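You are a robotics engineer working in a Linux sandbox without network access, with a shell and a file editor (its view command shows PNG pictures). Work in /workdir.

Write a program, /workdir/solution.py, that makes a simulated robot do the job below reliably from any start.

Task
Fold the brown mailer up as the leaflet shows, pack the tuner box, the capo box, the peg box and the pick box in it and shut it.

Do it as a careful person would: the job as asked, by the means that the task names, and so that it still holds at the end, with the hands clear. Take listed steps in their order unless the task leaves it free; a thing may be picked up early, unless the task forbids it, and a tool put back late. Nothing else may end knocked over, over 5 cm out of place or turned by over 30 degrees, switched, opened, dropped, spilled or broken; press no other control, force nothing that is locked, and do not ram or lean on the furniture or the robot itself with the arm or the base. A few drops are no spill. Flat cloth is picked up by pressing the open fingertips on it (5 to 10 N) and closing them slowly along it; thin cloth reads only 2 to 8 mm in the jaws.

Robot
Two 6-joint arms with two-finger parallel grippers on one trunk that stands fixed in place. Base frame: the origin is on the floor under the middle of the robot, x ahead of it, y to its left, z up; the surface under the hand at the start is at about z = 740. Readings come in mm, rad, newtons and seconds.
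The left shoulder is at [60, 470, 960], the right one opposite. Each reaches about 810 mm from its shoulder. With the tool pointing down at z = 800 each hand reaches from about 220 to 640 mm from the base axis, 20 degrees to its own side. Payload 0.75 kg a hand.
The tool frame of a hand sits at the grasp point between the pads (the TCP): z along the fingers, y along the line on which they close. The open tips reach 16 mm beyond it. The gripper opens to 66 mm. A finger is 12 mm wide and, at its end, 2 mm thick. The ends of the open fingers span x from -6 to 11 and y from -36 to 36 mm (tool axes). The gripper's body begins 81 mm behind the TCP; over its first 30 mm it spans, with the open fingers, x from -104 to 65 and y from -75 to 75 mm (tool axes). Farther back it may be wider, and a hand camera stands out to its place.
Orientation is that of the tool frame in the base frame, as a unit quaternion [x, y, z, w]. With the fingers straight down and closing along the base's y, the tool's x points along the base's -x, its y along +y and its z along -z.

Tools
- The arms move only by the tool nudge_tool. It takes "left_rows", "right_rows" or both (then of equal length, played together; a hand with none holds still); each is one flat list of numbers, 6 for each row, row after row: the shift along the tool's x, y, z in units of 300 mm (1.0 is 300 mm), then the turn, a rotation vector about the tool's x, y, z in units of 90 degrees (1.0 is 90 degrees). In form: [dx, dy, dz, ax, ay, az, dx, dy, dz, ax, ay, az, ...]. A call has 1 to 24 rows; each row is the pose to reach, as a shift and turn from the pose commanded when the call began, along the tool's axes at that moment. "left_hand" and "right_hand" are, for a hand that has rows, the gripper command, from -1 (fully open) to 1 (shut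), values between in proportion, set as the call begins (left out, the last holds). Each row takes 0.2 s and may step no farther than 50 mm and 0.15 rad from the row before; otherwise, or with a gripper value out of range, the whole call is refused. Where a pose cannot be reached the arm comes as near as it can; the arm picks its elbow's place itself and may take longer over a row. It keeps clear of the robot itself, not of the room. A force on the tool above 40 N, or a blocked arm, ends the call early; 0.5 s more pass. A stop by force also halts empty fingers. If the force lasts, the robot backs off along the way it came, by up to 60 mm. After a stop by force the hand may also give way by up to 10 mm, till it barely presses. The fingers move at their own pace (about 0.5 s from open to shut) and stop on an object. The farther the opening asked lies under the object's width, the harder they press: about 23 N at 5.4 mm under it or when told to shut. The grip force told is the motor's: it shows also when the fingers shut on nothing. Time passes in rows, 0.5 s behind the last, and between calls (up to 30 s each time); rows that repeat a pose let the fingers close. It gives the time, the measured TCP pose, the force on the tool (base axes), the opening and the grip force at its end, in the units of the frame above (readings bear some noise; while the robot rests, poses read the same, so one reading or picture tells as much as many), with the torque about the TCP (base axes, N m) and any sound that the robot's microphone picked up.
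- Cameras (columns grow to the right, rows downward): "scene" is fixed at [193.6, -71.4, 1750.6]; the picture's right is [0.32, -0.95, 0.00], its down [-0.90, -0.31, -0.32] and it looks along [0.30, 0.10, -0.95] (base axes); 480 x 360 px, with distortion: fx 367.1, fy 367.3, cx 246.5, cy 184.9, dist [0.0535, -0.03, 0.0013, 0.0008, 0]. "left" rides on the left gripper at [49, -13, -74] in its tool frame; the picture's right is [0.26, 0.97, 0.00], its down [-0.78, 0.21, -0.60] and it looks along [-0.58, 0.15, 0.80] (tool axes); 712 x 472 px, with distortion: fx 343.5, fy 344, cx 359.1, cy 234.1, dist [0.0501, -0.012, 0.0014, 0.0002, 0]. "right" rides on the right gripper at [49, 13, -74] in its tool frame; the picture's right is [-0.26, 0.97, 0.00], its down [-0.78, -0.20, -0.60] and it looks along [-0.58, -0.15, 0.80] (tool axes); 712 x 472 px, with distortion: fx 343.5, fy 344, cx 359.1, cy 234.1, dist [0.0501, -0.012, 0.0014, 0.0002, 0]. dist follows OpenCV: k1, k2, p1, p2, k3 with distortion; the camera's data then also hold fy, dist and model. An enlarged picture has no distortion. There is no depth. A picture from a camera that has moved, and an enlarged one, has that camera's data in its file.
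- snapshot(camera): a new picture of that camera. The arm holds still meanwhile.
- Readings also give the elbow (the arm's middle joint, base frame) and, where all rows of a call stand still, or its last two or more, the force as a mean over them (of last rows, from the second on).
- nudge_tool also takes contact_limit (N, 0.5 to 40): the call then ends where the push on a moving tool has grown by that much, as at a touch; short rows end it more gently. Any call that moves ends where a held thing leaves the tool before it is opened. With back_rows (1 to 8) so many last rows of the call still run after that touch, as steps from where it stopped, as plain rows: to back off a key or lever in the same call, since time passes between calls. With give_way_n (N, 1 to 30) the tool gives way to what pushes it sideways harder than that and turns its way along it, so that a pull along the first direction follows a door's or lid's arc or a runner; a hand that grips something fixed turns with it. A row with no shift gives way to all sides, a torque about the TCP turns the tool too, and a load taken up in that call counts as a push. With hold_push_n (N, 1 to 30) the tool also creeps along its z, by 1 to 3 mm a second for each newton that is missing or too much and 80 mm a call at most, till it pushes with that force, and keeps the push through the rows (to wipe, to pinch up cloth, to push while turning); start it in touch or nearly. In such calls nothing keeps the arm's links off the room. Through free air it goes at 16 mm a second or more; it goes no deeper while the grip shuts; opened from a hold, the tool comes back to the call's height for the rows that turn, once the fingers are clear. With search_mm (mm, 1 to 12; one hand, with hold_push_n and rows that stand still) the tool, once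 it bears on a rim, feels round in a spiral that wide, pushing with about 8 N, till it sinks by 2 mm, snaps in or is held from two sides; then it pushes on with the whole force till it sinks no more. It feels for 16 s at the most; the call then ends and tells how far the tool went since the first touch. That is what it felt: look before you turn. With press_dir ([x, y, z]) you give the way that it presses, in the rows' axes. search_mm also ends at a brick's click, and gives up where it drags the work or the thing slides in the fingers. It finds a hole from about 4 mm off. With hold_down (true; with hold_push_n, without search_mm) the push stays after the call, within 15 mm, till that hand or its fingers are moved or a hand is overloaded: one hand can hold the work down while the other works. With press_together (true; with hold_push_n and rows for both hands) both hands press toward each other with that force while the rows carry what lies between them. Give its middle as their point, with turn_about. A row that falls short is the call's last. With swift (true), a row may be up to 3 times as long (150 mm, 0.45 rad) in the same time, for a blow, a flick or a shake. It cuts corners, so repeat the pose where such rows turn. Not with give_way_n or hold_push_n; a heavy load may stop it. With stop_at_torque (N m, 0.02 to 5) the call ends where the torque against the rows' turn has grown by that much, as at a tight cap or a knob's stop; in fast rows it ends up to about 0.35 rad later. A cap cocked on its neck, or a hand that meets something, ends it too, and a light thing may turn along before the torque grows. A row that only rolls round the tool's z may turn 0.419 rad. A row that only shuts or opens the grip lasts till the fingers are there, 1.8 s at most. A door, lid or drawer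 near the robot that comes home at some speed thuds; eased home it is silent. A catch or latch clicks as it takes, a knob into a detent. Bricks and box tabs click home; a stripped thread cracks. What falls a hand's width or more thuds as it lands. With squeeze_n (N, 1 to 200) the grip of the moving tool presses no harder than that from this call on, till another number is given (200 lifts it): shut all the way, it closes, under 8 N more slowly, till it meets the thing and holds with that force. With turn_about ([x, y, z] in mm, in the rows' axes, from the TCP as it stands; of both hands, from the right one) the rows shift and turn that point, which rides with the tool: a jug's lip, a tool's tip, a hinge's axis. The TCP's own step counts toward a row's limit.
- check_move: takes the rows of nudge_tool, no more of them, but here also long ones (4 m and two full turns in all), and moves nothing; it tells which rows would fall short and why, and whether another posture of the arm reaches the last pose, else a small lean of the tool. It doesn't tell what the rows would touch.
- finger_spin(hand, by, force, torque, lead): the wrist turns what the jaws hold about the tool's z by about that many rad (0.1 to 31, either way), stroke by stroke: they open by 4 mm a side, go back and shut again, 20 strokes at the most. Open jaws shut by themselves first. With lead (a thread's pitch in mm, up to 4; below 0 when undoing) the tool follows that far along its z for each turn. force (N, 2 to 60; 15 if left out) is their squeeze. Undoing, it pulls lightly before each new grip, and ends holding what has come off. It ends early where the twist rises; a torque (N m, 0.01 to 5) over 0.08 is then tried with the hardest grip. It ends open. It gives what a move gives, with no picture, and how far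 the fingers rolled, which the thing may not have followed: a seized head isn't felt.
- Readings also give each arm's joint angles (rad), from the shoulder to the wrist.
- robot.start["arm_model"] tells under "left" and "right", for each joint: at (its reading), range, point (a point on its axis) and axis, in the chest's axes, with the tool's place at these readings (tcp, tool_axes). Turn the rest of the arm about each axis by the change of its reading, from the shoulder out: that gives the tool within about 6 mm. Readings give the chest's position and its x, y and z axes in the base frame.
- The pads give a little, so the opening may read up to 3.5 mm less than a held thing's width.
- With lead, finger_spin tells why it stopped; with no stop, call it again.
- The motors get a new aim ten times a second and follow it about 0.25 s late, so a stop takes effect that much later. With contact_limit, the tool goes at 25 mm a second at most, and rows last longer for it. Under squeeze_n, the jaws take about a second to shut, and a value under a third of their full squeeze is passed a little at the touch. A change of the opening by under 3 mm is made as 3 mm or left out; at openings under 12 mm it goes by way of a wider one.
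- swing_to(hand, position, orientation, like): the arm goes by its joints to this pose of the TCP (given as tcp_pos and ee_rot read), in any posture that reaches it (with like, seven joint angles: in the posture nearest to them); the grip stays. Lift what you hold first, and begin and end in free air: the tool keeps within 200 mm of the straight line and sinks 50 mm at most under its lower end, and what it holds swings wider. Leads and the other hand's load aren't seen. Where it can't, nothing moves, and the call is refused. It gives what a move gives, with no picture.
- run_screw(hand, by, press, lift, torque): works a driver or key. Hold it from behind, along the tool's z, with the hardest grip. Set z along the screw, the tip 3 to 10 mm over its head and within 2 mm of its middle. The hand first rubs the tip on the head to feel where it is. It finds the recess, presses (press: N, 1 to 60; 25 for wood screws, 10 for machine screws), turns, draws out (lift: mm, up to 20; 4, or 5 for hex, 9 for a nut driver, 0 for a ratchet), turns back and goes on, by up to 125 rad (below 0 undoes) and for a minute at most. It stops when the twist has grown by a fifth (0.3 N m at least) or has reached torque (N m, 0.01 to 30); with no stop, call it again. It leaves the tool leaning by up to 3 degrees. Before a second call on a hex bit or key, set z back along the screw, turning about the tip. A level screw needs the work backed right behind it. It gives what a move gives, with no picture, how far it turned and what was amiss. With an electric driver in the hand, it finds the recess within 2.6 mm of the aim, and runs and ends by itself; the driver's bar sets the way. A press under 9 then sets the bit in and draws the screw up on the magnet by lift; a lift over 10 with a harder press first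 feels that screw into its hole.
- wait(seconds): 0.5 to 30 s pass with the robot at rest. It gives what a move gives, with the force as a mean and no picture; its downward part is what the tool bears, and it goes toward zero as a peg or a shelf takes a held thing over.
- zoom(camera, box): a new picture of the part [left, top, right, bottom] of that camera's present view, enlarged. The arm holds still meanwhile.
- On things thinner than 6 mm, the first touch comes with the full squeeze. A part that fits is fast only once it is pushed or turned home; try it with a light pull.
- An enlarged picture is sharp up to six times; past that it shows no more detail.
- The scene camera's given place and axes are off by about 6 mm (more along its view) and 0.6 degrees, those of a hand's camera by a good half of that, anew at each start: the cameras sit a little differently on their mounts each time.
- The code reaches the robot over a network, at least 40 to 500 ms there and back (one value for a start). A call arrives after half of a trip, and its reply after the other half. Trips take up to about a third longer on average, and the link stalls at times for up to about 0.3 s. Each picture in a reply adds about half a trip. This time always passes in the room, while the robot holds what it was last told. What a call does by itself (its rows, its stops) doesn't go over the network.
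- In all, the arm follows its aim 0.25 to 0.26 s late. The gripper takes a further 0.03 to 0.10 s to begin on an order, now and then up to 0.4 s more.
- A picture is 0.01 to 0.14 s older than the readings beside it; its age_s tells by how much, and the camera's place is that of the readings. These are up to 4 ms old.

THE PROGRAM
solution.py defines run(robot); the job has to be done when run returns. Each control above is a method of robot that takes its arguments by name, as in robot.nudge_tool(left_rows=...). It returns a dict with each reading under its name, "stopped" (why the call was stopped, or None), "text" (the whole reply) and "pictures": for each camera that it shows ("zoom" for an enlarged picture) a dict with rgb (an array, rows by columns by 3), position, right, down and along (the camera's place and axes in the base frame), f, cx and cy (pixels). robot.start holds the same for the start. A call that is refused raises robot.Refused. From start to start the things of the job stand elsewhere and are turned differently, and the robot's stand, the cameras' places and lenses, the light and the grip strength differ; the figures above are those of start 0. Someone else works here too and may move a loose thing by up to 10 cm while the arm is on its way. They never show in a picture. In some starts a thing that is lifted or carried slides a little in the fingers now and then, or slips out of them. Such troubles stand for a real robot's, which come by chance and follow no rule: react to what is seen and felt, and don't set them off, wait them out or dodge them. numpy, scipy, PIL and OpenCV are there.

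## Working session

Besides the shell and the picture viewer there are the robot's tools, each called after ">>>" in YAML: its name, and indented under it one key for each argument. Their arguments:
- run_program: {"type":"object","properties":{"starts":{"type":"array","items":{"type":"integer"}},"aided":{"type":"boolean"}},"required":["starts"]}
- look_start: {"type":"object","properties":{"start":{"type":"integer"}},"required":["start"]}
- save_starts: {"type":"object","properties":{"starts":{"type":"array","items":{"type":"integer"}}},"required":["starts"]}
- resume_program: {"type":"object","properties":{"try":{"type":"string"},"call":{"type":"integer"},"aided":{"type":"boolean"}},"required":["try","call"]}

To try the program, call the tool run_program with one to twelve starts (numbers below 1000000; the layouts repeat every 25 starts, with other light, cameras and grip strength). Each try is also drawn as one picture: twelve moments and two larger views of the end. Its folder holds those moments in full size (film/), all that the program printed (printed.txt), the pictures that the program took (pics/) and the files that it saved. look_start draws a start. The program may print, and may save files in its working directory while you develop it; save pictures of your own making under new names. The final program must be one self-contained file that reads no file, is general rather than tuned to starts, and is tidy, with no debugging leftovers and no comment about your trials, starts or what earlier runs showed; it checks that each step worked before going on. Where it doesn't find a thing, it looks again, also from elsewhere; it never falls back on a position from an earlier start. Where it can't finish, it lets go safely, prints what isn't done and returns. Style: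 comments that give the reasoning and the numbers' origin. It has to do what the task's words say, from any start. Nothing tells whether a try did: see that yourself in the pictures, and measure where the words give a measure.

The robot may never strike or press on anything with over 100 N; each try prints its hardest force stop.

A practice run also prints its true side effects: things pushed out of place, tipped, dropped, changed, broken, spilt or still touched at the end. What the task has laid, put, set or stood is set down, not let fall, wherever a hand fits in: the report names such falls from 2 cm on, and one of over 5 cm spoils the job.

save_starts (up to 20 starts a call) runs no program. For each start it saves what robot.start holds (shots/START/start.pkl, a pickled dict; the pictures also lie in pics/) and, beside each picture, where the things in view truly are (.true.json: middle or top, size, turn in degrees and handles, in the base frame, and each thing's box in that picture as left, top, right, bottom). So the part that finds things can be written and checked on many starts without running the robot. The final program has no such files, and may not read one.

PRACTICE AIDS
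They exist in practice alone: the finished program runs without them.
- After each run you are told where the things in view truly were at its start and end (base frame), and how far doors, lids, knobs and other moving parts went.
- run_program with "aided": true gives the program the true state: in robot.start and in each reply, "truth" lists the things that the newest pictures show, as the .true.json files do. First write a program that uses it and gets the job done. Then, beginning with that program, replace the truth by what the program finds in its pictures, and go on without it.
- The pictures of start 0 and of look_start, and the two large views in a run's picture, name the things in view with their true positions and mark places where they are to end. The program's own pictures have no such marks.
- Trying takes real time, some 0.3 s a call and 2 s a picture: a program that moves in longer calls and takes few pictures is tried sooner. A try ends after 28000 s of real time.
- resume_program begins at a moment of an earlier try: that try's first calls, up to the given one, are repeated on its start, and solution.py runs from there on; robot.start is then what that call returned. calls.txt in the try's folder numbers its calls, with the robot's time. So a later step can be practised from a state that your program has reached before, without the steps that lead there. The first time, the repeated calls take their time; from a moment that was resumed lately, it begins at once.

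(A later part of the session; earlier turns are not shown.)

```bash
cd /workdir/w; cat src/e_look.py src/f_fold.py
```

```text
from d_see import *
# --------------------------------------------------------------------------
# Looking and calibrating.
# --------------------------------------------------------------------------
POSE = ('x', 'y', 'yaw')

# Views of the flat blank for calibration, as for the left hand: lean of the
# fingers toward the robot and toward the other side (as slopes), roll (rad),
# the camera's distance, and how far left of the middle it looks. They differ
# in every joint and span the postures in which the hands then work.
CALIBRATION_VIEWS = ((0, 0.35, 0, 330, 60), (-0.1, 0.5, 1.5, 280, 30), (0, 1.2, 1.5, 260, 90),
                     (0, 1.4, 0, 260, 90), (0.3, 1.0, 0.4, 260, 20), (-0.5, 0.9, -1.3, 260, 60),
                     (0.3, 0.3, -1.2, 280, 110), (-0.6, 0.1, 2.4, 260, 110))


def find_mailer(sight, like, turns):
    """The mailer anywhere within reach, folded like this one, by matching its outline on a map of the table."""
    cell, reach = 4.0, 80                       # mm; cells from the middle to the farthest corner
    xs, ys = np.arange(-120, 920, cell), np.arange(-620, 620, cell)
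    ground = np.stack([*np.meshgrid(xs, ys, indexing='ij'), np.full((len(xs), len(ys)), TABLE)], -1)
    brown = sample(sight.brown, project(sight.camera, ground), np.nan)
    brown = np.nan_to_num(np.clip(brown / 0.2, 0, 1) * 2 - 1).astype(np.float32)
    eye = sight.camera['position']

    def match(guess):
        shape = np.zeros((2 * reach + 1,) * 2, np.uint8)
        for corners in guess.outlines():
            corners = eye + (corners - eye) * (TABLE - eye[2]) / (corners[:, 2:] - eye[2])
            cells = (corners[:, 1::-1] - [guess['y'], guess['x']]) / cell + reach
            cv2.fillPoly(shape, [np.round(cells).astype(np.int32)], 1)
        # Only a band each side of the outline counts, so the wooden floor gains nothing.
        brush = np.ones((7, 7), np.uint8)
        pattern = 2.0 * shape - cv2.erode(shape, brush) - cv2.dilate(shape, brush)
        score = cv2.matchTemplate(brown, pattern.astype(np.float32), cv2.TM_CCORR)
        i, j = np.unravel_index(score.argmax(), score.shape)
        return score[i, j], guess.but(x=xs[i + reach], y=ys[j + reach])

    # What stands up looks a little different from place to place: match again near the first find.
    for _ in range(2):
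        like = max((match(like.but(yaw=like['yaw'] + turn)) for turn in turns), key=lambda found: found[0])[1]
        turns = range(-8, 9, 2)
    return refine([sight], like, dict(x=10, y=10, yaw=5))


# Corners of the open hand in the tool's axes: fingers, cross bar, and the two cameras.
HAND_POINTS = np.array([(x, y * s, z) for s in (1, -1) for xs, y, z in (
    ((-4, 9), 36, 16), ((-13, 18), 48, -12), ((-22, 27), 61, -39), ((-24, 24), 77, -76),
    ((66,), 29, -66), ((-104,), 24, -95), ((-104,), 24, -150)) for x in xs], float)
DECK_X, DECK_Z = 175.0, 833.0          # the edge of the robot's own deck


def card_points(mailer):
    """Points all over the panels: every third border mark, and the same drawn halfway in."""
    R, t = panel_poses(mailer)
    middles = np.array([[*np.mean(panel[3], axis=0), 0] for panel in PANELS.values()])
    number, border = np.tile(MARK_PANEL[::3], 2), MARK_AT[::3]
    flat = np.vstack([border, (border + middles[MARK_PANEL[::3]]) / 2])
    return np.einsum('nij,nj->ni', R[number], flat) + t[number]


def hand_gap(pose, width, points):
    """About how far a hand, opened this wide, is from these points, the table and the deck."""
    x, y, z = ((points - pose[0]) @ pose[1]).T
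    y, behind = np.abs(y), 16 - z
    parts = ([np.abs(x - 2.5) - 6.5 - 0.33 * behind, y - width / 2 - 2.5 - 0.46 * np.minimum(behind, 66), -behind, behind - 90],
             [np.abs(x) - 32, y - 77, 90 - behind, behind - 240], [np.abs(x + 19) - 85, y - 29, 82 - behind, behind - 170])
    corners = pose[0] + HAND_POINTS @ pose[1].T
    return min(min(np.max(part, axis=0).min() for part in parts), corners[:, 2].min() - TABLE - 15,
               np.maximum(corners[:, 0] - DECK_X, corners[:, 2] - DECK_Z).min())


class Eyes(Arms):
    """The arms with their cameras and what is known of the mailer."""

    def __init__(self, robot):
        super().__init__(robot)
        self.scene = dict(robot.start['pictures']['scene'])
        self.scene_error = np.zeros(6)
        self.mailer = None

    def free_line(self, arm, goal):
        """Straight in the joints if that clears the mailer; else from above, or by way of the parking place."""
        if self.mailer is None:
            return joint_line(arm.wanted, goal, 120)
        points, start, options = card_points(self.mailer), arm.wanted, []

        def gap(q):
            return hand_gap(arm.pose(q), max(arm.width, 30), points)

        def raised(q, by):
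            return arm.joints_for(moved(arm.pose(q), by * UP), q)

        parked, enough = arm.joints_for(PARKED[arm.side]), min(15, gap(start) - 2, gap(goal) - 2)
        for via in ([], [raised(goal, 60)], [raised(start, 60)], [raised(start, 60), raised(goal, 60)],
                    [parked], [parked, raised(goal, 60)], [raised(start, 60), parked, raised(goal, 60)]):
            if all(q is not None for q in via):
                stops = [start, *via, goal]
                line = np.vstack([joint_line(a, b, 120 // (len(via) + 1)) for a, b in zip(stops, stops[1:])])
                options.append((min(map(gap, line[::2])), line))
                if options[-1][0] >= enough:
                    break
        return max(options, key=lambda option: option[0])[1]

    def overview(self):
        return Sight(shifted(self.robot.snapshot(camera='scene')['pictures']['scene'], self.scene_error))

    def close_view(self, points):
        """An enlarged scene picture that just holds these points."""
        pixels = project(shifted(self.scene, self.scene_error), points)
        size = np.array(self.scene['rgb'].shape[1::-1], float)
        middle = (pixels.max(0) + pixels.min(0)) / 2
        half = size / 2 * np.clip(((np.ptp(pixels, axis=0) + 12) / size).max(), 1 / 6, 1)
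        middle = np.clip(middle, half, size - half)
        box = [int(round(v)) for v in (*(middle - half), *(middle + half))]
        return Sight(shifted(self.robot.zoom(camera='scene', box=box)['pictures']['zoom'], self.scene_error))

    def mailer_view(self, *states):
        return self.close_view(np.vstack([corners for state in states for corners in state.outlines()]))

    def side_view(self):
        """The left hand's view of the mailer's profile, which the scene camera can't see from above."""
        arm, R = self.arm[LEFT], self.mailer.axes() @ frame([0, -sin(62), -cos(62)], [0, 1, 0])
        eye = self.mailer.point([-15, 0, 65]) - 320 * R @ unit([-0.33, 0, 0.94])
        self.swing({LEFT: [(eye - R @ arm.mount[0], R)]}, jaws={LEFT: 66})
        sight = self.hand_view(LEFT)
        self.park(LEFT)
        return sight

    def track(self, *others, profile=False, **spread):
        """Fit the mailer's pose, and the folds named in `spread`, to a new picture.

        `others` are changes of state that may also have come about; the likeliest one is taken."""
        def fits(sights, states):
            return [refine(sights, state, dict(dict(x=5, y=5, yaw=3), **spread), (12, 8, 5, 3, 3)) for state in states]

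        def merit(state):
            count, share = agreement(sights, state)
            return count * (share - 0.2) - sum(mismatch(sight, state) for sight in sights) / 25

        def states(mailer):
            return [mailer.but(**changes) for changes in ({}, *others)]

        sights = [self.mailer_view(*states(self.mailer))]
        best = max(fits(sights, states(self.mailer)), key=merit)
        if agreement(sights, best)[1] < 0.42:   # a true fit has 0.4 to 0.9, a false one under 0.3
            found = states(find_mailer(self.overview(), best, range(-48, 49, 4)))
            sights = [self.mailer_view(best, *found)]
            best = max(best, *fits(sights, found), key=merit)
        if profile:
            place = self.mailer = self.mailer.but(**{k: best[k] for k in POSE})
            sights.append(self.side_view())
            best = max(fits(sights, states(place)), key=merit)
        self.mailer = best

    def hand_view(self, side):
        arm = self.arm[side]
        return Sight(arm.camera(self.robot.snapshot(camera=arm.name)['pictures'][arm.name]))

    def look_for_blank(self):
        """Find the flat blank with the scene camera. Returns the close view too."""
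        for _ in range(3):
            rough = find_mailer(self.overview(), Mailer(x=340.0), range(-180, 180, 4))
            sight = self.mailer_view(rough)
            located = locate_camera(sight, rough)
            if located:
                return refine([sight], rough, dict(x=10, y=10, yaw=5)), sight
            self.park()
        raise Trouble('the flat mailer was not found')

    def calibration_views(self, side, blank):
        arm, views = self.arm[side], []
        for back, across, roll, distance, v in CALIBRATION_VIEWS:
            R = frame([-back, -side * across, -1], [0, 1, 0]) @ rot_z(side * roll)
            eye = blank.point([20, 0, 0]) + [0, side * v, 0] - distance * R @ unit([-0.35, 0, 0.93])
            eye[0] = max(eye[0], 270)           # off the robot's deck
            p = eye - R @ arm.mount[0]
            p[2] = max(p[2], TABLE + 100)
            while (q := arm.joints_for((p, R))) is None or q[2] < 0.6:
                p += [-3, 10 * side, 0]         # back toward the shoulder till the elbow is bent
                if abs(p[1]) > 400:
                    break
            else:
                self.swing({side: [(p, R)]})
                sight = self.hand_view(side)
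                located = locate_camera(sight, blank)
                if located:
                    # Edge noise of half a pixel, plus what the arm model can't explain.
                    spread = np.linalg.inv(located[1]) / 4 + np.diag([0.3] * 3 + [0.001] * 3) ** 2
                    views.append((arm, arm.q.copy(), located[0], np.linalg.cholesky(np.linalg.inv(spread)).T))
        self.park(side)
        return views

    def calibrate(self):
        """Use the flat blank as a target to find the errors of both arms and all cameras."""
        n = len(ERROR_SPREAD)
        spread = np.r_[ERROR_SPREAD, ERROR_SPREAD, 12, 12, 0.02]
        for _ in range(4):
            blank, sight = self.look_for_blank()
            views = {side: self.calibration_views(side, blank) for side in HAND}
            after, _ = self.look_for_blank()
            if max(abs(after[k] - blank[k]) for k in POSE) > 1 or min(map(len, views.values())) < 5:
                continue                        # it was moved meanwhile, or badly seen
            middle = blank.point([0, 0, 0])

            def corrected(camera, x):
                """A camera located against the blank, when the blank truly lies x[-3:] farther."""
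                lever = camera['position'] - middle
                return shifted(camera, np.r_[rot_z(x[-1]) @ lever - lever + [x[-3], x[-2], 0], 0, 0, x[-1]])

            def misses(x):
                out = [x / spread]
                for arm, q, located, weight in views[LEFT] + views[RIGHT]:
                    model = arm.camera({}, q, x[:n] if arm.side == LEFT else x[n:2 * n])
                    seen = corrected(located, x)
                    out.append(weight @ np.r_[model['position'] - seen['position'],
                                              rotvec(view_axes(model) @ view_axes(seen).T)])
                return np.concatenate(out)

            fit = least_squares(misses, 0 * spread, x_scale=spread, loss='soft_l1', f_scale=3, max_nfev=12)
            if np.median(np.abs(fit.fun[len(spread):])) > 2:
                continue
            x = fit.x
            self.arm[LEFT].errors, self.arm[RIGHT].errors = x[:n], x[n:2 * n]
            seen, told = corrected(locate_camera(sight, blank)[0], x), sight.camera
            self.scene_error = np.r_[seen['position'] - told['position'], rotvec(view_axes(seen) @ view_axes(told).T)]
            self.mailer = blank.but(x=blank['x'] + x[-3], y=blank['y'] + x[-2], yaw=blank['yaw'] + np.degrees(x[-1]))
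            return
        raise Trouble('the arms could not be calibrated on the flat mailer')


from e_look import *
# --------------------------------------------------------------------------
# Folding. Poses are given in the mailer's axes as for the left hand.
# --------------------------------------------------------------------------
U, V = np.array([1.0, 0, 0]), np.array([0, 1.0, 0])
OPEN, SHUT = 66.0, 0.0
TIP = np.array([2.5, 0, 16])           # the shut fingertips, in the tool's axes
SLIDING = 0.5                          # friction of card on the table
LEVEL, PRESS = -2.5, -13 * UP          # the jaws' tilt with one tip on the card, one on the table
FOR_FRONT = dict(x=342.0, y=72.0, yaw=-8.0)
FOR_BACK = dict(x=345.0, y=55.0, yaw=2.0)


def finger(width, which=1):
    """The inner edge of one fingertip, in the tool's axes."""
    return TIP + [0, which * width / 2, 0]


def leaning(out, back=0.0, jaws=V):
    """Fingers down, the wrist leaning `out` degrees to the hand's side and `back` toward the robot."""
    return frame([sin(back) / cos(back), -sin(out) / cos(out), -1], jaws)


def spot(panel, flat, **angles):
    """Where a point of the flat blank gets to at these fold angles, in the mailer's axes."""
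    R, t = Mailer(angles).placed()[panel]
    return R @ flat + t - TABLE * UP


class Folder(Eyes):

    def at(self, side, uvz, R, tip=TIP, push=NO_PUSH):
        return self.mailer.tcp(side, uvz, R, tip, np.asarray(push, float))

    def slide(self, goal):
        """Drag the mailer with a fingertip each side; they grip it better than the table does."""
        R, press = leaning(30), 4.0
        self.swing({s: [self.at(s, (0, 122, 70), R)] for s in HAND}, jaws={s: SHUT for s in HAND})
        self.move({s: [self.at(s, (0, 122, z), R, push=-f * UP) for z, f in ((10, 0), (CARD, 0), (CARD, press))] for s in HAND})
        start, ways = self.mailer, {s: [] for s in HAND}
        for t in np.linspace(0, 1, 6):
            self.mailer = start.but(**{k: start[k] + t * (goal[k] - start[k]) for k in POSE})
            for s in HAND:
                ways[s].append(self.at(s, (0, 122, CARD), R, push=-press * UP))
        for s, way in ways.items():
            steps = np.diff([pose.p for pose in way], axis=0)
            ways[s] = [Pose(p, R, push + SLIDING * press * step / (np.linalg.norm(step) + 0.1))
                       for (p, R, push), step in zip(way, [steps[0], *steps])]
        self.move(ways, step=8)
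        R = leaning(30)
        self.move({s: [self.at(s, (0, 122, z), R) for z in (CARD, 10, 70)] for s in HAND})

    def shift(self, by):
        """The mailer has been dragged this far along its own axes."""
        x, y, _ = self.mailer.point(by)
        self.mailer = self.mailer.but(x=x, y=y)

    def note(self, side, tag='', tip=TIP):
        pass

    def hold(self, side, u, v, out=45, force=7):
        """Pin the mailer down with shut fingertips."""
        R = leaning(out)
        self.swing({side: [self.at(side, (u, v, 50), R)]}, jaws={side: SHUT})
        self.move({side: [self.at(side, (u, v, z), R, push=-f * UP) for z, f in ((10, 0), (CARD + 1, 0), (CARD + 1, force))]})

    def lift_off(self, side, by=50):
        p, R, _ = self.arm[side].aim()
        self.move({side: [(p, R), (p + 12 * UP, R), (p + by * UP, R)]})

    def tip_at(self, side, tip=TIP):
        """Where a tool point is, in the mailer's axes as for the left hand."""
        p, R = self.arm[side].pose()
        return self.mailer.local(p + R @ (tip * [1, side, 1])) * [1, side, 1]

    def tip_aimed(self, side):
        p, R, _ = self.arm[side].aim()
        return self.mailer.local(p + R @ TIP) * [1, side, 1]

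    def pinch_pose(self, side, pinned, out, tilt, width, push=NO_PUSH, roll=1, back=0):
        """The inner fingertip at `pinned`, the outer one farther out and `tilt` degrees up."""
        jaws = out * cos(tilt) + UP * sin(tilt)
        R = frame((out * sin(tilt) - UP * cos(tilt)) * cos(back) + U * sin(back), roll * jaws)
        return self.at(side, pinned + jaws * (width + 2) / 2, R, push=push)

    def take_edge(self, side, crease, out, r, roll, back, most):
        """One fingertip pressed down just behind a flat panel's crease, the other against its cut edge.

        Returns where the first one is. `most` is the tilt that the hand has to be able to reach from there."""
        pinned, wide, snug = np.array([*crease, CARD]) - 5 * out, r + 9, r + 3

        def pose(by, tilt, width, push=NO_PUSH):
            return self.pinch_pose(side, pinned + by, out, tilt, width, push, roll, back)

        way = [pose(z * UP, -4, wide, -f * UP) for z, f in ((80, 0), (10, 0), (1.5, 0), (1.5, 2.5))]
        self.swing({side: way + [pose(0, most, wide - 20)]}, jaws={side: wide})
        self.move({side: way[1:]})
        self.note(side, 'down')
        # Under a firm press the tips can't slide, so the edge is sought first, 4 mm beyond where it should be.
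        felt = self.tip_at(side)[2] - self.tip_aimed(side)[2]
        self.move({side: [pose((1.5 + felt) * UP - by * out, -4, width, -UP - 0.4 * by * out) for by, width in ((0, wide), (4, snug), (4, snug))]},
                  step=3, jaws={side: snug}, squeeze_n=8.5)
        self.note(side, 'at edge')
        pinned += out * ((self.tip_at(side) - pinned) @ out - self.arm[side].width / 2 - 1)
        self.move({side: [pose(0, LEVEL, snug, PRESS - 2 * out)]})
        self.note(side, 'pressed')
        return pinned

    def raise_panel(self, side, crease, out, r, angle=0, roll=1, stages=5):
        """Work a panel up until it stands between the shut jaws of one hand."""
        arm, level, press = self.arm[side], LEVEL, PRESS

        def tilt(first, last, width, push, **options):
            steps = np.linspace(first, last, 2 + int(abs(last - first) / 8))[1:]
            self.move({side: [self.pinch_pose(side, pinned, out, t, width, push, roll) for t in steps]}, **options)

        pinned = self.take_edge(side, crease, out, r, roll, 0, 54)
        for _ in range(stages):
            self.grip({side: r - 12 if angle < 8 else SHUT}, squeeze_n=8.5 if angle < 28 else 14)
            self.grip({side: r - 12 if angle < 8 else SHUT})
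            self.note(side, 'pinched')
            width = arm.width
            if width < 35:
                break
            if width > r - 6:
                pinned = pinned + out * ((self.tip_at(side) - pinned) @ out - width / 2 - 1)
            tilt(level, 54, width, press - 3 * out, turn=0.05)
            self.note(side, 'up')
            if arm.width < (r - 14 if angle < 8 else 1):
                return False
            width = arm.width
            tilt(54, 25, width, 0.8 * press, turn=0.05)
            tilt(25, level, min(width + 8, OPEN), 0.8 * press, jaws={side: min(width + 8, OPEN)})
            self.move({side: [self.arm[side].aim()._replace(push=press)]})
            self.note(side, 'level')
            angle += 18
        else:
            return True
        pinned = pinned + out * ((self.tip_at(side) - pinned) @ out - CARD / 2 - 1)
        self.move({side: [self.pinch_pose(side, pinned, out, level, CARD, 0.5 * press, roll)]}, squeeze_n=200, step=4)
        self.note(side, 'shut')
        return True

    def fork_pose(self, side, crease, out, angle, r=10, push=NO_PUSH, roll=-1, mailer=None):
        """The jaws astride a panel that stands at this angle, their tips r from its crease."""
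        radial = out * cos(angle) + UP * sin(angle)
        R = frame(-radial, roll * (out * sin(angle) - UP * cos(angle)))
        return (mailer or self.mailer).tcp(side, np.array([*crease, HINGE_Z]) + r * radial, R, TIP, np.array(push, float))

    def lid_grip(self, mailer, push=NO_PUSH, short=0, pitch=0, tip=TIP, at=(WALL_U + 88, 72)):
        """The right hand astride the side edge of the lid, near its crease."""
        R = frame(-(V * cos(26) + U * sin(26)) * cos(pitch) - UP * sin(pitch), UP)
        return mailer.riding(RIGHT, 'lid', at, R, tip + [0, 0, short], mailer.axes() @ push)

    def fold_front(self):
        angle = self.mailer['front']
        if angle < 55:
            if not self.raise_panel(LEFT, (-WALL_U, 60), -U, 56.5, angle, roll=-1):
                raise Trouble('the front wall slipped from the fingers')
            self.shift((self.tip_at(LEFT)[0] + WALL_U) * U)
        else:
            fork = [self.fork_pose(LEFT, (-WALL_U, 60), -U, a, r) for a, r in ((angle, 110), (angle, 12), (90, 5))]
            self.swing({LEFT: fork}, jaws={LEFT: 50})
            self.move({LEFT: fork[1:]})
        self.mailer['front'] = 86
        self.overfold_front()

    def overfold_front(self, most=153):
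        """The right hand pins the floor; the left one's outer finger presses the wall down toward it."""
        width, R = 34, frame(-UP, U)
        outer = finger(width + 2, -1)

        def pose(angle, push=0, r=42):
            flat = np.array([-WALL_U - r, 60, -CARD / 2])
            at = spot('front', flat, front=angle)
            return self.at(LEFT, at, R, outer, push * (spot('front', flat + UP, front=angle) - at))

        self.hold(RIGHT, 22, 50, 35, 9)
        self.note(RIGHT, 'pinned')
        self.move({LEFT: [pose(86, 0, 6), pose(86)]}, jaws={LEFT: width})
        self.note(LEFT, 'outside', outer)
        self.mailer['front'] = most
        self.move({LEFT: [pose(a, f) for a, f in ((95, 1.5), (110, 2.5), (125, 3), (138, 4), (most, 6))]}, step=7)
        self.note(LEFT, 'over', outer)
        high = self.tip_at(LEFT, outer)[2] - self.tip_aimed(LEFT)[2]
        self.move({LEFT: [pose(most, np.clip(6 + high, 5, 10))]})
        self.note(LEFT, 'over', outer)
        self.robot.wait(seconds=8)
        self.mailer['front'] = 92
        self.move({LEFT: [pose(a) for a in (140, 122, 104, 84)]})
        self.note(LEFT, 'back', outer)
        self.move({LEFT: [self.fork_pose(LEFT, (-WALL_U, 60), -U, 90, r) for r in (40, 5)]})
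        self.grip({LEFT: SHUT}, squeeze_n=200)
        self.note(LEFT, 'gripped')
        if not 1 < self.arm[LEFT].width < 6:
            raise Trouble('the fingers missed the front wall')
        self.lift_off(RIGHT)

    def fold_back(self):
        self.shift((self.tip_at(LEFT)[0] + WALL_U) * U)
        at, start = self.tip_at(LEFT), self.mailer

        def fork(angle, lift=0, push=NO_PUSH, r=0):
            p, R, push = self.fork_pose(LEFT, at[:2], -U, angle, at[2] - HINGE_Z + r, push)
            return Pose(p + lift * UP, R, push)

        def scoop(v):
            return self.lid_grip(start, pitch=36, tip=finger(50, -1) - [0, 5, 0], at=(WALL_U + 88 + (v - 72) * 0.3, v))

        def carry(pitch, push=NO_PUSH, **state):
            self.mailer = start.but(**state)
            return self.lid_grip(self.mailer, push, pitch=pitch, tip=finger(50, -1) + [0, 1.5, 0], at=(WALL_U + 88, 68))

        self.move({LEFT: [fork(90), fork(92, 60, UP)]}, step=6)
        self.note(LEFT, 'lifted')
        p, R, _ = scoop(145)
        self.swing({RIGHT: [(p + 70 * UP, R)] + [self.lid_grip(start.but(back=a)) for a in (30, 60, 90, 120)]}, jaws={RIGHT: 50})
        self.move({RIGHT: [scoop(145), scoop(100)]}, step=6)
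        self.note(RIGHT, 'under', finger(50, -1))
        self.move({LEFT: [fork(86)], RIGHT: [carry(10, tipped=19)]}, step=5, turn=0.05)
        self.note(RIGHT, 'carried', finger(50, -1))
        self.grip({LEFT: 34})
        self.move({LEFT: [fork(88, r=80)]})
        R = leaning(8, 27, -V)
        self.swing({LEFT: [start.tcp(LEFT, (15, -10, z), R, TIP) for z in (110, 0)]}, jaws={LEFT: SHUT})
        self.move({LEFT: [start.tcp(LEFT, (15, -10, 30), R, TIP)]})
        self.note(LEFT, 'over')
        for tipped, back, force in ((12, 15, 5), (6, 30, 7), (0, 48, 9)):
            way = {RIGHT: [carry(6, 2 * UP, tipped=tipped, back=back)],
                   LEFT: [start.tcp(LEFT, (15, -10, CARD + 72 * sin(tipped)), R, TIP, -force * UP)]}
            self.move(way, step=4)
            self.note(LEFT, 'break'); self.note(RIGHT, 'break', finger(50, -1))
        self.mailer = start.but(back=56)
        self.move({RIGHT: [self.lid_grip(self.mailer)]}, step=8, jaws={RIGHT: SHUT}, squeeze_n=200)
        self.note(RIGHT, 'gripped')
        if not 1 < self.arm[RIGHT].width < 6:
            raise Trouble('the fingers missed the lid')
        for a, f in ((66, 1), (76, 2), (86, 4), (96, 6)):
            self.mailer = start.but(back=a)
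            self.move({RIGHT: [self.lid_grip(self.mailer, np.array([-2.5, 1, -f]))],
                       LEFT: [start.tcp(LEFT, (15, -10, CARD), R, TIP, np.array([1, -1, -9]))]}, step=6, turn=0.05)
            self.note(RIGHT, 'up')
        drag = np.array([-2, 0, -6])
        self.move({RIGHT: [self.lid_grip(self.mailer, drag)],
                   LEFT: [start.tcp(LEFT, at, R, TIP) for at in ((15, -10, CARD), (11, -10, 15), (-20, 20, 120))]})
        self.park(LEFT)
        self.note(RIGHT, 'alone')
        for back in (106, 116, 126, 136, 146):
            t = min(1, (back - 96) / 30)
            self.mailer = start.but(back=back, **{k: start[k] + t * (FOR_BACK[k] - start[k]) for k in POSE})
            self.move({RIGHT: [self.lid_grip(self.mailer, drag, pitch=(106 - back) / 5)]}, step=6, turn=0.05)
            self.note(RIGHT, 'drag')
        self.robot.wait(seconds=8)
        self.note(RIGHT, 'held')
        self.move({RIGHT: [self.lid_grip(self.mailer.but(back=a), drag * (a - 85) / 50) for a in (130, 115, 100, 87)]})
        self.note(RIGHT, 'back')
        self.mailer['back'] = 86
        self.grip({RIGHT: 30})
        self.move({RIGHT: [self.lid_grip(self.mailer, short=75)]})
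        self.note(RIGHT, 'off')
```

```bash
cd /workdir/w; cat src/g_sides.py src/h_boxes.py
```

```text
from f_fold import *
# --------------------------------------------------------------------------
# The ears and the rolled side walls.
# --------------------------------------------------------------------------
PIN = np.array([-11.0, 31.0, 0.0])
ALONG = -3.0


def side_folds(outer, rolled, tag='L'):
    inner = np.interp(rolled, (0, 22, 45, 62, 132, 180), (0, 18, 30, 34, 40, 90))
    return {'outer' + tag: outer, 'top' + tag: rolled - inner, 'inner' + tag: inner}


def on_inner_wall(outer, rolled, r, depth=-CARD / 2):
    """A point on the outside of the left inner wall, r from its crease, and the way a finger pushes there."""
    flat, folds = np.array([ALONG, INNER_V + r, depth]), side_folds(outer, rolled)
    at = spot('innerL', flat, **folds)
    return at, spot('innerL', flat + UP, **folds) - at


class Sides(Folder):

    def pin(self, side):
        """Hold the mailer down on its floor, from above and clear of all walls."""
        R = leaning(15, 5, -V)
        way = [self.at(side, PIN + by, R, push=-f * UP)
               for by, f in (([-6, 30, 130], 0), (15 * UP, 0), (CARD * UP, 0), (CARD * UP, 9))]
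        self.swing({side: way}, jaws={side: SHUT})
        self.move({side: way[1:]}, step=14)

    def unpin(self, side):
        now, out = self.arm[side].aim(), self.mailer.axes() @ [-6, 30 * side, 130]
        self.move({side: [moved(now, by) for by in (0, 12 * UP, out)]}, step=20)

    def ear_way(self, side, wall):
        """The way in to an ear, its sweep, and the way out."""
        ear = wall + 'earL'
        if wall == 'front':
            u, jaws, leans = -WALL_U - 13, U, ((0, 42, 22), (70, 47, 5), (150, 47, 2))
        else:
            u, jaws, leans = WALL_U + 14, -V, ((0, 50, -25), (45, 52, 0), (110, 42, 33), (150, 36, 38))
        angles, outs, backs = np.array(leans).T

        def pose(angle, gap=3, push=0):
            flat = np.array([u, EAR_V + 41, -CARD / 2 - gap])
            folds = {wall: self.mailer[wall], ear: angle}
            at = spot(ear, flat, **folds)
            R = leaning(np.interp(angle, angles, outs), np.interp(angle, angles, backs), jaws)
            return self.at(side, at, R, push=push * (spot(ear, flat + UP, **folds) - at))

        back = [pose(a) for a in (130, 110, 90, 72)]
        return ([withdrawn(pose(-22, 12), 70), pose(-22, 12)], [pose(a, push=1.2) for a in np.linspace(0, 146, 9)],
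                back + [withdrawn(back[-1], 70)])

    def fold_ears(self, side):
        ways = {wall: self.ear_way(side, wall) for wall in ('front', 'back')}
        self.swing({side: [pose for way in ways.values() for part in way for pose in part]}, jaws={side: SHUT})
        for wall, (way_in, sweep, way_out) in ways.items():
            self.move({side: way_in}, step=16, turn=0.1)
            self.note(side, 'at ear')
            self.move({side: sweep}, step=8)
            self.note(side, 'ear')
            self.robot.wait(seconds=6)
            self.mailer[wall + 'ear' + TAG[side]] = 84
            self.mailer[wall] = 80
            self.move({side: way_out}, step=14)

    def stand_walls(self, side):
        """Folding the ears has pushed the end walls outward: push them upright again."""
        ways = {}
        for wall, sign, R, v, r, flank in (('back', 1, leaning(45, -25, -V), 108, 108, 3), ('front', -1, leaning(47, -3, U), 76, 47, 8)):
            flat = np.array([sign * (WALL_U + r), v, 0])
            far, near = (self.at(side, spot(wall, flat - gap * UP, **{wall: angle}), R, push=-f * sign * U)
                         for angle, gap, f in ((66, 28 + 3 * sign, 0), (93, flank, 2.25 + 0.75 * sign)))
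            ways[wall] = [withdrawn(far, 105 + 25 * sign), far, near, far, withdrawn(far, 80)]
        self.swing({side: ways['back'] + ways['front']}, jaws={side: SHUT})
        for wall, way in ways.items():
            self.move({side: way[:2]}, step=16, turn=0.1)
            self.note(side, 'behind wall')
            self.mailer[wall] = 90
            self.move({side: way[2:3]}, step=6)
            self.note(side, 'stood')
            self.mailer[wall] = 86
            self.move({side: way[3:]}, step=16)

    def crease_inner_wall(self, side, times=2):
        """Pinch the flat inner wall between its crease and its edge and tilt it, so that it stays ajar."""
        r = EDGE_V - INNER_V

        def pose(tilt, width, push=PRESS, z=0):
            return self.pinch_pose(side, pinned + z * UP, V, tilt, width, push, -1, 9)

        pinned, wide = self.take_edge(side, (ALONG, INNER_V), V, r, -1, 9, 28), r + 6
        for _ in range(times):
            self.grip({side: r - 12}, squeeze_n=8.5)
            self.note(side, 'pinched')
            width = self.arm[side].width
            self.move({side: [pose(t, width, PRESS - 3 * V) for t in (8, 18, 28)]}, turn=0.05)
            self.note(side, 'up')
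            if self.arm[side].width < r - 9:
                raise Trouble('the inner wall slipped from the fingers')
            self.move({side: [pose(t, wide) for t in (12, LEVEL)]}, jaws={side: wide})
            self.note(side, 'level')
        off = [pose(LEVEL, wide + 4, NO_PUSH, z) for z in (0, 50)]
        self.move({side: off + [moved(off[1], self.mailer.axes() @ [0, 50 * side, 60])]}, step=20, jaws={side: OPEN})
        self.mailer.update(side_folds(0, 10, TAG[side]))

    def raise_side(self, side):
        """Get a finger under the inner wall, grip its edge and raise the whole side by it."""
        width, lean = 26, 47
        lower, R = finger(width + 2, 1), leaning(lean, 0, V)
        plant = [self.at(side, (ALONG, EDGE_V + v, z), R, lower, -f * UP) for v, z, f in ((20, 60, 0), (7, 9, 0), (7, 1.5, 0), (7, 1.5, 2))]

        def held(outer, rolled, push=NO_PUSH, short=0):
            return self.at(side, on_inner_wall(outer, rolled, 45 + short, 0)[0], leaning(min(90 - outer - rolled, lean), 0, V), push=push)

        folds = ((20, 26), (38, 26), (55, 26), (66, 26))
        self.swing({side: plant + [held(*f) for f in folds]}, jaws={side: width})
        self.move({side: plant[1:]})
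        self.note(side, 'planted', lower)
        over, pinned = self.mailer.axes() @ V * side, self.arm[-side].aim()
        self.move({-side: [moved(pinned, by * over, pinned.push + f * over) for by, f in ((0, 5), (16, 5), (15, 0))]}, step=4)
        self.note(-side, 'dragged')
        self.mailer['x'] += 16 * over[0]
        self.mailer['y'] += 16 * over[1]
        self.mailer.update(side_folds(6, 18, TAG[side]))
        self.move({side: [moved(plant[-1], 3 * UP, 2 * UP - over), self.at(side, on_inner_wall(6, 18, 43)[0], R, lower, UP - V)]}, step=6)
        self.note(side, 'under', lower)
        self.mailer.update(side_folds(8, 28, TAG[side]))
        self.grip({side: SHUT}, squeeze_n=200)
        self.note(side, 'gripped')
        if self.arm[side].width < 1:
            raise Trouble('the fingers did not get under the inner wall')
        for f in folds:
            self.mailer.update(side_folds(*f, TAG[side]))
            self.move({side: [held(*f, 2 * on_inner_wall(*f, 45)[1])]}, step=8)
            self.note(side, 'raised')
        self.robot.wait(seconds=3)
        self.mailer.update(side_folds(35, 15, TAG[side]))
        self.move({side: [held(50, 20), held(38, 16)]})
        self.grip({side: 30})
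        self.move({side: [held(38, 16, short=50)]}, step=15)
        self.note(side, 'let go')

    def roll_side(self, side):
        def stage(outer, rolled, r, lean, gap, push=2.5):
            """The inner fingertip on the inner wall, the outer one `gap` off the outer wall."""
            at, normal = on_inner_wall(outer, rolled, r)
            width = min((OUTER_V + CARD / 2 + gap - at[1]) / cos(lean) - 2, 58)
            return self.at(side, at, leaning(lean, 9, -V), finger(width + 2, 1), push * normal), width

        sweep = [(outer, rolled, r, min(8 + outer / 5, 25), 99)
                 for outer, rolled, r in ((40, 22, 42), (57, 26, 41), (74, 28, 40), (87, 32, 39), (90, 46, 40), (90, 62, 41.5), (90, 80, 43))]
        behind = self.at(side, (ALONG, 210, 45), leaning(13, 9, -V), finger(60, 1))
        self.swing({side: [withdrawn(behind, 70), behind] + [stage(*s)[0] for s in sweep] + [self.at(side, (ALONG, 90, 12), leaning(-4, 9, -V))]}, jaws={side: 58})
        self.move({side: [behind]}, step=14)
        self.note(side, 'behind', finger(60, 1))
        for s in sweep:
            self.mailer.update(side_folds(*s[:2], TAG[side]))
            self.move({side: [stage(*s)[0]]}, step=8)
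            self.note(side, 'roll', finger(60, 1))
        for s in ((90, 96, 44.5, 25, 1), (90, 113, 46, 21, 0), (90, 132, 47, 16, 0), None, (90, 150, 46, 7, 0)):
            if s is None:
                self.unpin(-side)
                self.park(-side)
                continue
            pose, width = stage(*s)
            self.mailer.update(side_folds(*s[:2], TAG[side]))
            self.move({side: [pose]}, step=5, jaws={side: width}, squeeze_n=200)
            self.note(side, 'pinch', finger(width + 2, 1))
            if self.arm[side].pose()[0][2] > pose.p[2] + 8:
                raise Trouble('the inner wall did not go down')
        self.seat_tabs(side)

    def seat_tabs(self, side):
        """Squeeze the double wall low down, so that its tabs ride over the floor, then press them into their slots."""
        def pose(width, z, lean=0, press=0):
            return self.at(side, (ALONG, OUTER_V - width / 2, z), leaning(lean, 9, -V), push=-press * UP)

        self.heard = []
        for width in (36, 25, 17):
            self.move({side: [pose(width, 9, 3)]}, step=4, jaws={side: width})
            self.note(side, 'low')
        self.mailer.update(side_folds(90, 180, TAG[side]))
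        for squeeze in (200, 12, 200, 12, 9):
            self.move({side: [pose(8.5, 10, 4)]}, step=4, jaws={side: SHUT}, squeeze_n=200)
            self.grip({side: SHUT})
            self.note(side, 'shut')
            self.move({side: [pose(8.5, 9, 4, 20), pose(8.5, 9, -4, 23), pose(8.5, 9, -4, 23)]}, turn=0.03, squeeze_n=squeeze)
            self.note(side, 'pressed')
            self.move({side: [pose(8.5, 10, 0)]})
            middle = self.tip_at(side)[1]
            self.grip({side: 20})
            self.note(side, 'opened')
            if self.heard.count('click') >= 2:
                break
        else:
            raise Trouble('the tabs did not click home')
        # The tabs click a millimetre short of home; a press on the wall's top does the rest.
        top = [self.at(side, (ALONG, middle - 2.5, z), leaning(0, 9, -V), push=-f * UP) for z, f in ((76, 0), (62, 0), (59, 17))]
        self.move({side: top[:1]}, step=14)
        self.grip({side: SHUT})
        self.move({side: top[1:]}, step=5)
        self.note(side, 'top')
        self.move({side: [top[1], moved(top[0], 12 * UP)]})
        self.note(side, 'off')
from g_sides import *
# --------------------------------------------------------------------------
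# The four boxes. Each has its size and a colour of its own: a direction
# (degrees) in the plane of log(red / green) and log(green / blue), how far
# that may stray, and the least distance from grey. The mailer's brown lies
# at 50 to 68 degrees.
# --------------------------------------------------------------------------
BOXES = {'tuner box': ((34, 58, 20), -138, 22, 0.3), 'pick box': ((34, 52, 18), 83, 12, 0.45),
         'peg box': ((34, 58, 20), 146, 22, 0.22), 'capo box': ((34, 52, 18), 7, 16, 0.4)}
FAN = np.array([[cos(a), sin(a)] for a in range(0, 360, 15)])
CUBE = np.array([[u, v, z] for u in (-0.5, 0.5) for v in (-0.5, 0.5) for z in (-0.5, 0.5)])


class Box(namedtuple('Box', 'middle yaw size')):
    """A box at rest; its longer level edge runs along its own v."""

    def axes(self):
        return rot_z(np.radians(self.yaw))

    def corners(self):
        return self.middle + (CUBE * self.size) @ self.axes().T


def find_box(sight, name, floor=TABLE, tolerance=0.8):
    """Fit a box's outline to the patch of its colour. Returns None if no patch fits.

    A tolerance of 3 also accepts a box that is half hidden, and only places it roughly."""
    (short, long, thin), hue, stray, least = BOXES[name]
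    camera = sight.camera
    a, b = np.moveaxis(-np.diff(np.log(sight.colour + 0.025), axis=2), 2, 0)
    mask = (np.abs(wrap(np.arctan2(b, a) - np.radians(hue))) < np.radians(stray)) & (np.hypot(a, b) > least)
    mask = cv2.medianBlur((mask & (sight.colour.max(2) > 0.15)).astype(np.uint8), 3)
    # The print cuts the patch into pieces; join them.
    _, labels, stats, _ = cv2.connectedComponentsWithStats(cv2.dilate(mask, np.ones((7, 7), np.uint8)))
    best, found = tolerance, None
    for label in 1 + np.argsort(-stats[1:, cv2.CC_STAT_AREA])[:3]:
        pixels = np.argwhere((labels == label) & (mask > 0))[:, ::-1]
        extent = (pixels @ FAN.T).max(0) + 0.3
        ray = view_axes(camera) @ [*(pixels.mean(0) - [camera['cx'], camera['cy']]), camera['f']]
        mm = (floor + thin / 2 - camera['position'][2]) / ray[2]            # the size of a pixel there
        guess = camera['position'] + mm * ray
        if mm < 0 or len(pixels) * mm ** 2 < 300 or not (150 < guess[0] < 850 and abs(guess[1]) < 600):
            continue
        for size, doubt in (((short, long, thin), 1), ((thin, long, short), 1.6), ((thin, short, long), 1.6)):
            def box(x):
                return Box(np.array([x[0], x[1], floor + size[2] / 2]), x[2], np.array(size, float))

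            def misses(x):
                return mm * ((project(camera, box(x).corners()) @ FAN.T).max(0) + x[3] - extent)

            start = min(([*guess[:2], yaw, 0] for yaw in range(-90, 90, 15)), key=lambda x: np.abs(misses(x)).sum())
            fit = least_squares(misses, start, loss='soft_l1', bounds=([-np.inf] * 3 + [-1.5], [np.inf] * 3 + [1.5]))
            miss = np.abs(fit.fun).mean() * doubt / (1.2 + 0.3 * mm)
            if miss < best:
                best, found = miss, box(fit.x)
    find_box.miss = best
    return found


def holding(box, R, up=0, push=NO_PUSH):
    """The fingertips 10 mm below the top of a box, or `up` higher; R is given in the box's axes."""
    axes = box.axes() @ R
    return Pose(box.middle + (box.size[2] / 2 - 10 + up) * UP - axes @ TIP, axes, push)


def packing_axes(u):
    """The farther back a place in the mailer lies, the more the hand has to lean away from the standing lid."""
    return leaning(0, np.interp(u, (-15, 26), (7, 29)), -V)


class Packer(Sides):

    def __init__(self, robot):
        super().__init__(robot)
        self.boxes, self.packed = {}, []

    def is_clear(self, pose):
        """Does the open hand keep off the robot's deck, the leaflet and the erected mailer?"""
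        points = pose.p + HAND_POINTS @ pose.R.T
        u, v, z = self.mailer.local(points).T
        mailer = (np.abs(u) < 62) & (np.abs(v) < 100) & (z < 66) | (np.abs(u - 60) < 14) & (np.abs(v) < 135) & (z < 220)
        deck = (points[:, 0] < DECK_X + 15) & (points[:, 2] < DECK_Z + 15)
        # The leaflet leans back from just behind the farthest things.
        leaflet = points[:, 0] > max(620, pose.p[0] + 40) + 0.4 * (points[:, 2] - TABLE)
        return not (deck | leaflet | mailer & (self.mailer['back'] > 45)).any()

    def search_box(self, name):
        """Roughly where a box is: by the scene camera, else by the hands' cameras from several places."""
        box = find_box(self.overview(), name, tolerance=3)
        for place in (None, (230, 300, 1030), (420, 260, 1030), (300, 60, 1040), (260, 520, 1030)):
            for side in HAND:
                if box is None and place:
                    self.swing({side: [(np.array(place) * [1.0, side, 1], DOWN)]})
                    box = find_box(self.hand_view(side), name, tolerance=3) or find_box(self.overview(), name, tolerance=3)
                    self.park(side)
                elif box is None:
                    box = find_box(self.hand_view(side), name, tolerance=3)
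        if box is None:
            raise Trouble('the %s was not found' % name)
        return box

    def choose_grip(self, side, box, grips, route):
        """The first of the grips (a turn of the box's axes, the tool's axes in them) that allows the whole route."""
        for turn, R in grips:
            turned = box._replace(yaw=box.yaw + turn)
            grasp = holding(turned, R)
            way = [withdrawn(grasp, 80), withdrawn(grasp, 30), grasp, *route(turned, R)]
            q = self.arm[side].joints_for(grasp)
            if q is not None and q[2] > 0.45 and self.is_clear(grasp) and self.arm[side].posture_for(way) is not None:
                return (turn, R), way
        return None, None

    def take_box(self, side, name, box, grips, route):
        """Look at the box from close by, then grip it. Returns the poses of its route, or None if that failed."""
        arm = self.arm[side]
        for looks in range(5):
            grip, way = self.choose_grip(side, box, grips, route)
            if way is None:
                return None
            grips, across = [grip] + grips, box.size @ np.abs(grip[1][:, 1])
            if looks and steps_between(arm.aim(), way[0], 15, 0.25) == 1 and arm.can_follow(arm.wanted, [arm.aim()] + way):
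                break
            self.swing({side: way}, jaws={side: OPEN})
            seen = find_box(self.hand_view(side), name, tolerance=3)
            if seen is None:
                return None
            box = seen._replace(yaw=box.yaw + (seen.yaw - box.yaw + 90) % 180 - 90)
            self.note(side, 'sees %s %s %.0f miss %.2f' % (name, box.middle, box.yaw, find_box.miss))
        else:
            return None
        self.move({side: way[1:3]}, step=12)
        self.note(side, 'down')
        if arm.pose()[0][2] < way[2].p[2] + 5:             # no fingertip has landed on it
            self.grip({side: SHUT}, squeeze_n=200)
            self.note(side, 'gripped')
            if abs(arm.width + 1 - across) < 4:
                return way[3:]
        self.let_go(side, OPEN)
        return None

    def let_go(self, side, width):
        self.grip({side: width})
        now = self.arm[side].aim()
        self.move({side: [moved(now, 0), withdrawn(now, 80)]}, step=16)

    def carry_box(self, side, route):
        """Take the gripped box along its route and set it down. Returns whether it stayed in the fingers."""
        width = self.arm[side].width
        for part, step in ((route[:-2], 22), (route[-2:], 10)):
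            self.move({side: part}, step=step, turn=0.11)
            self.note(side, 'carried')
            if self.arm[side].width < width - 6:
                self.let_go(side, OPEN)
                return False
        self.let_go(side, min(width + (5 if width > 45 else 12), OPEN))
        return True

    def set_aside(self, name, box):
        """Move a box to its side of the table, out of the panels' way and within easy reach."""
        side = LEFT if box.middle[1] > 0 else RIGHT
        spots = [np.array([x, y * side, box.middle[2]]) for y in (405, 490) for x in (400, 500)]
        spot = next(p for p in spots if all(np.linalg.norm(p - b.middle) > 78 for n, b in self.boxes.items() if n != name))

        def route(start, R):
            end = start._replace(middle=spot, yaw=180 * np.round(start.yaw / 180))
            return [holding(start, R, 30), holding(end, R, 30), holding(end, R, 8), holding(end, R, 0, -1.5 * UP)]

        # Across the box is the safer grip; leaning back adds reach.
        grips = [(turn, rot_z(np.radians(way)) @ leaning(0, back, jaws))
                 for back in (0, 18, 30, 37, 42) for way in (90, 0) for jaws in (V, -V) for turn in (0, 180)]
        way = self.take_box(side, name, box, grips, route)
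        done = way is not None and self.carry_box(side, way)
        self.park(side)
        if done:
            self.boxes[name] = box._replace(middle=spot, yaw=0)
        return done

    def clear_table(self):
        """The panels and the hands that fold them need the table up to 345 mm each side."""
        self.boxes = {name: self.search_box(name) for name in BOXES}
        for name in sorted(BOXES, key=lambda n: self.boxes[n].middle[0]):
            for attempt in range(5):
                if attempt:
                    self.boxes[name] = self.search_box(name)
                x, y, _ = self.boxes[name].middle
                if abs(y) > 345 and x < 540 or self.set_aside(name, self.boxes[name]):
                    break
            else:
                raise Trouble('the %s could not be moved out of the way' % name)

    def put_in(self, side, name, box, u, v):
        """Set a box down in the mailer, its long edges along v. Returns whether that worked."""
        R = packing_axes(u)
        # Only if a box has slipped and fallen into this place does the next one go on top of it.
        under = [self.mailer.local(self.boxes[n].corners()) for n in self.packed]
        floor = max([CARD] + [c[:, 2].max() for c in under if (c[:, :2].min(0) < [u + 15, v + 26]).all() and (c[:, :2].max(0) > [u - 15, v - 26]).all()])

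        def route(start, R):
            def over(u, v, z, push=NO_PUSH):
                middle = self.mailer.point([u, v, z + start.size[2] / 2])
                return holding(start._replace(middle=middle, yaw=self.mailer['yaw']), R, 0, push)

            return [holding(start, R, 78), over(-30, 150 * side, 78), over(u - 5, v, 75), over(u, v, floor + 25), over(u, v, floor, -1.5 * UP)]

        way = self.take_box(side, name, box, [(0, R), (180, R)], route)
        if way is None or not self.carry_box(side, way):
            return False
        told = box._replace(middle=self.mailer.point([u, v, floor + box.size[2] / 2]), yaw=self.mailer['yaw'])
        self.boxes[name] = find_box(self.hand_view(side), name, TABLE + floor) or told
        self.note(side, 'put %s at %s miss %.2f' % (name, self.mailer.local(self.boxes[name].middle), find_box.miss))
        return True

    def push_box(self, side, name, goal):
        """Push a packed box along v with the shut fingertips, which fit in closer to a wall than open ones."""
        box = self.boxes[name]
        u, v, z = self.mailer.local(box.middle)
        R, way = packing_axes(u), np.sign(goal - v)

        def behind(v, gap, push=0):
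            return self.at(side, (u, side * (v - way * (box.size[1] / 2 + 6.5 + gap)), z + 1), R, push=push * side * way * V)

        self.move({side: [withdrawn(behind(v, 8), 40), behind(v, 8)]}, step=14, jaws={side: SHUT})
        self.move({side: [behind(goal, 0, 0.3)]}, step=6)
        self.note(side, 'pushed')
        self.move({side: [behind(goal, 6), withdrawn(behind(goal, 6), 85)]}, step=16)
        self.boxes[name] = box._replace(middle=self.mailer.point([u, goal, z]))

    def leave(self, side):
        """Park a hand; from over the mailer it first goes out past the front of the standing lid."""
        p, R, _ = self.arm[side].aim()
        if np.abs(self.mailer.local(p)[:2]).max() < 150:
            self.move({side: [(self.mailer.point([-35, 150 * side, 125]), R)]}, step=25)
        self.park(side)

    def is_inside(self, box):
        return (np.abs(self.mailer.local(box.middle)[:2]) < [WALL_U - 8, OUTER_V - 15]).all()

    def pack(self):
        """Two rows of two. Open fingers only fit near the middle, so a row's first box is then pushed outward."""
        for u, v, goal in ((26, 17, 41), (26, -22, None), (-15, -17, -41), (-15, 22, None))[len(self.packed):]:
            name = max((n for n in BOXES if n not in self.packed), key=lambda n: (self.boxes[n].middle[1] * v > 0, self.boxes[n].middle[0]))
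            for attempt in range(6):
                box = self.boxes[name] = self.search_box(name) if attempt else self.boxes[name]
                if self.is_inside(box):
                    break
                side = LEFT if box.middle[1] > 0 else RIGHT
                if attempt in (2, 4) or box.middle[0] > 600:
                    self.set_aside(name, box)
                    continue
                done = self.put_in(side, name, box, u, v)
                if done and goal:
                    self.push_box(side, name, goal)
                self.leave(side)
                if done:
                    break
            else:
                raise Trouble('the %s could not be packed' % name)
            self.packed.append(name)
```

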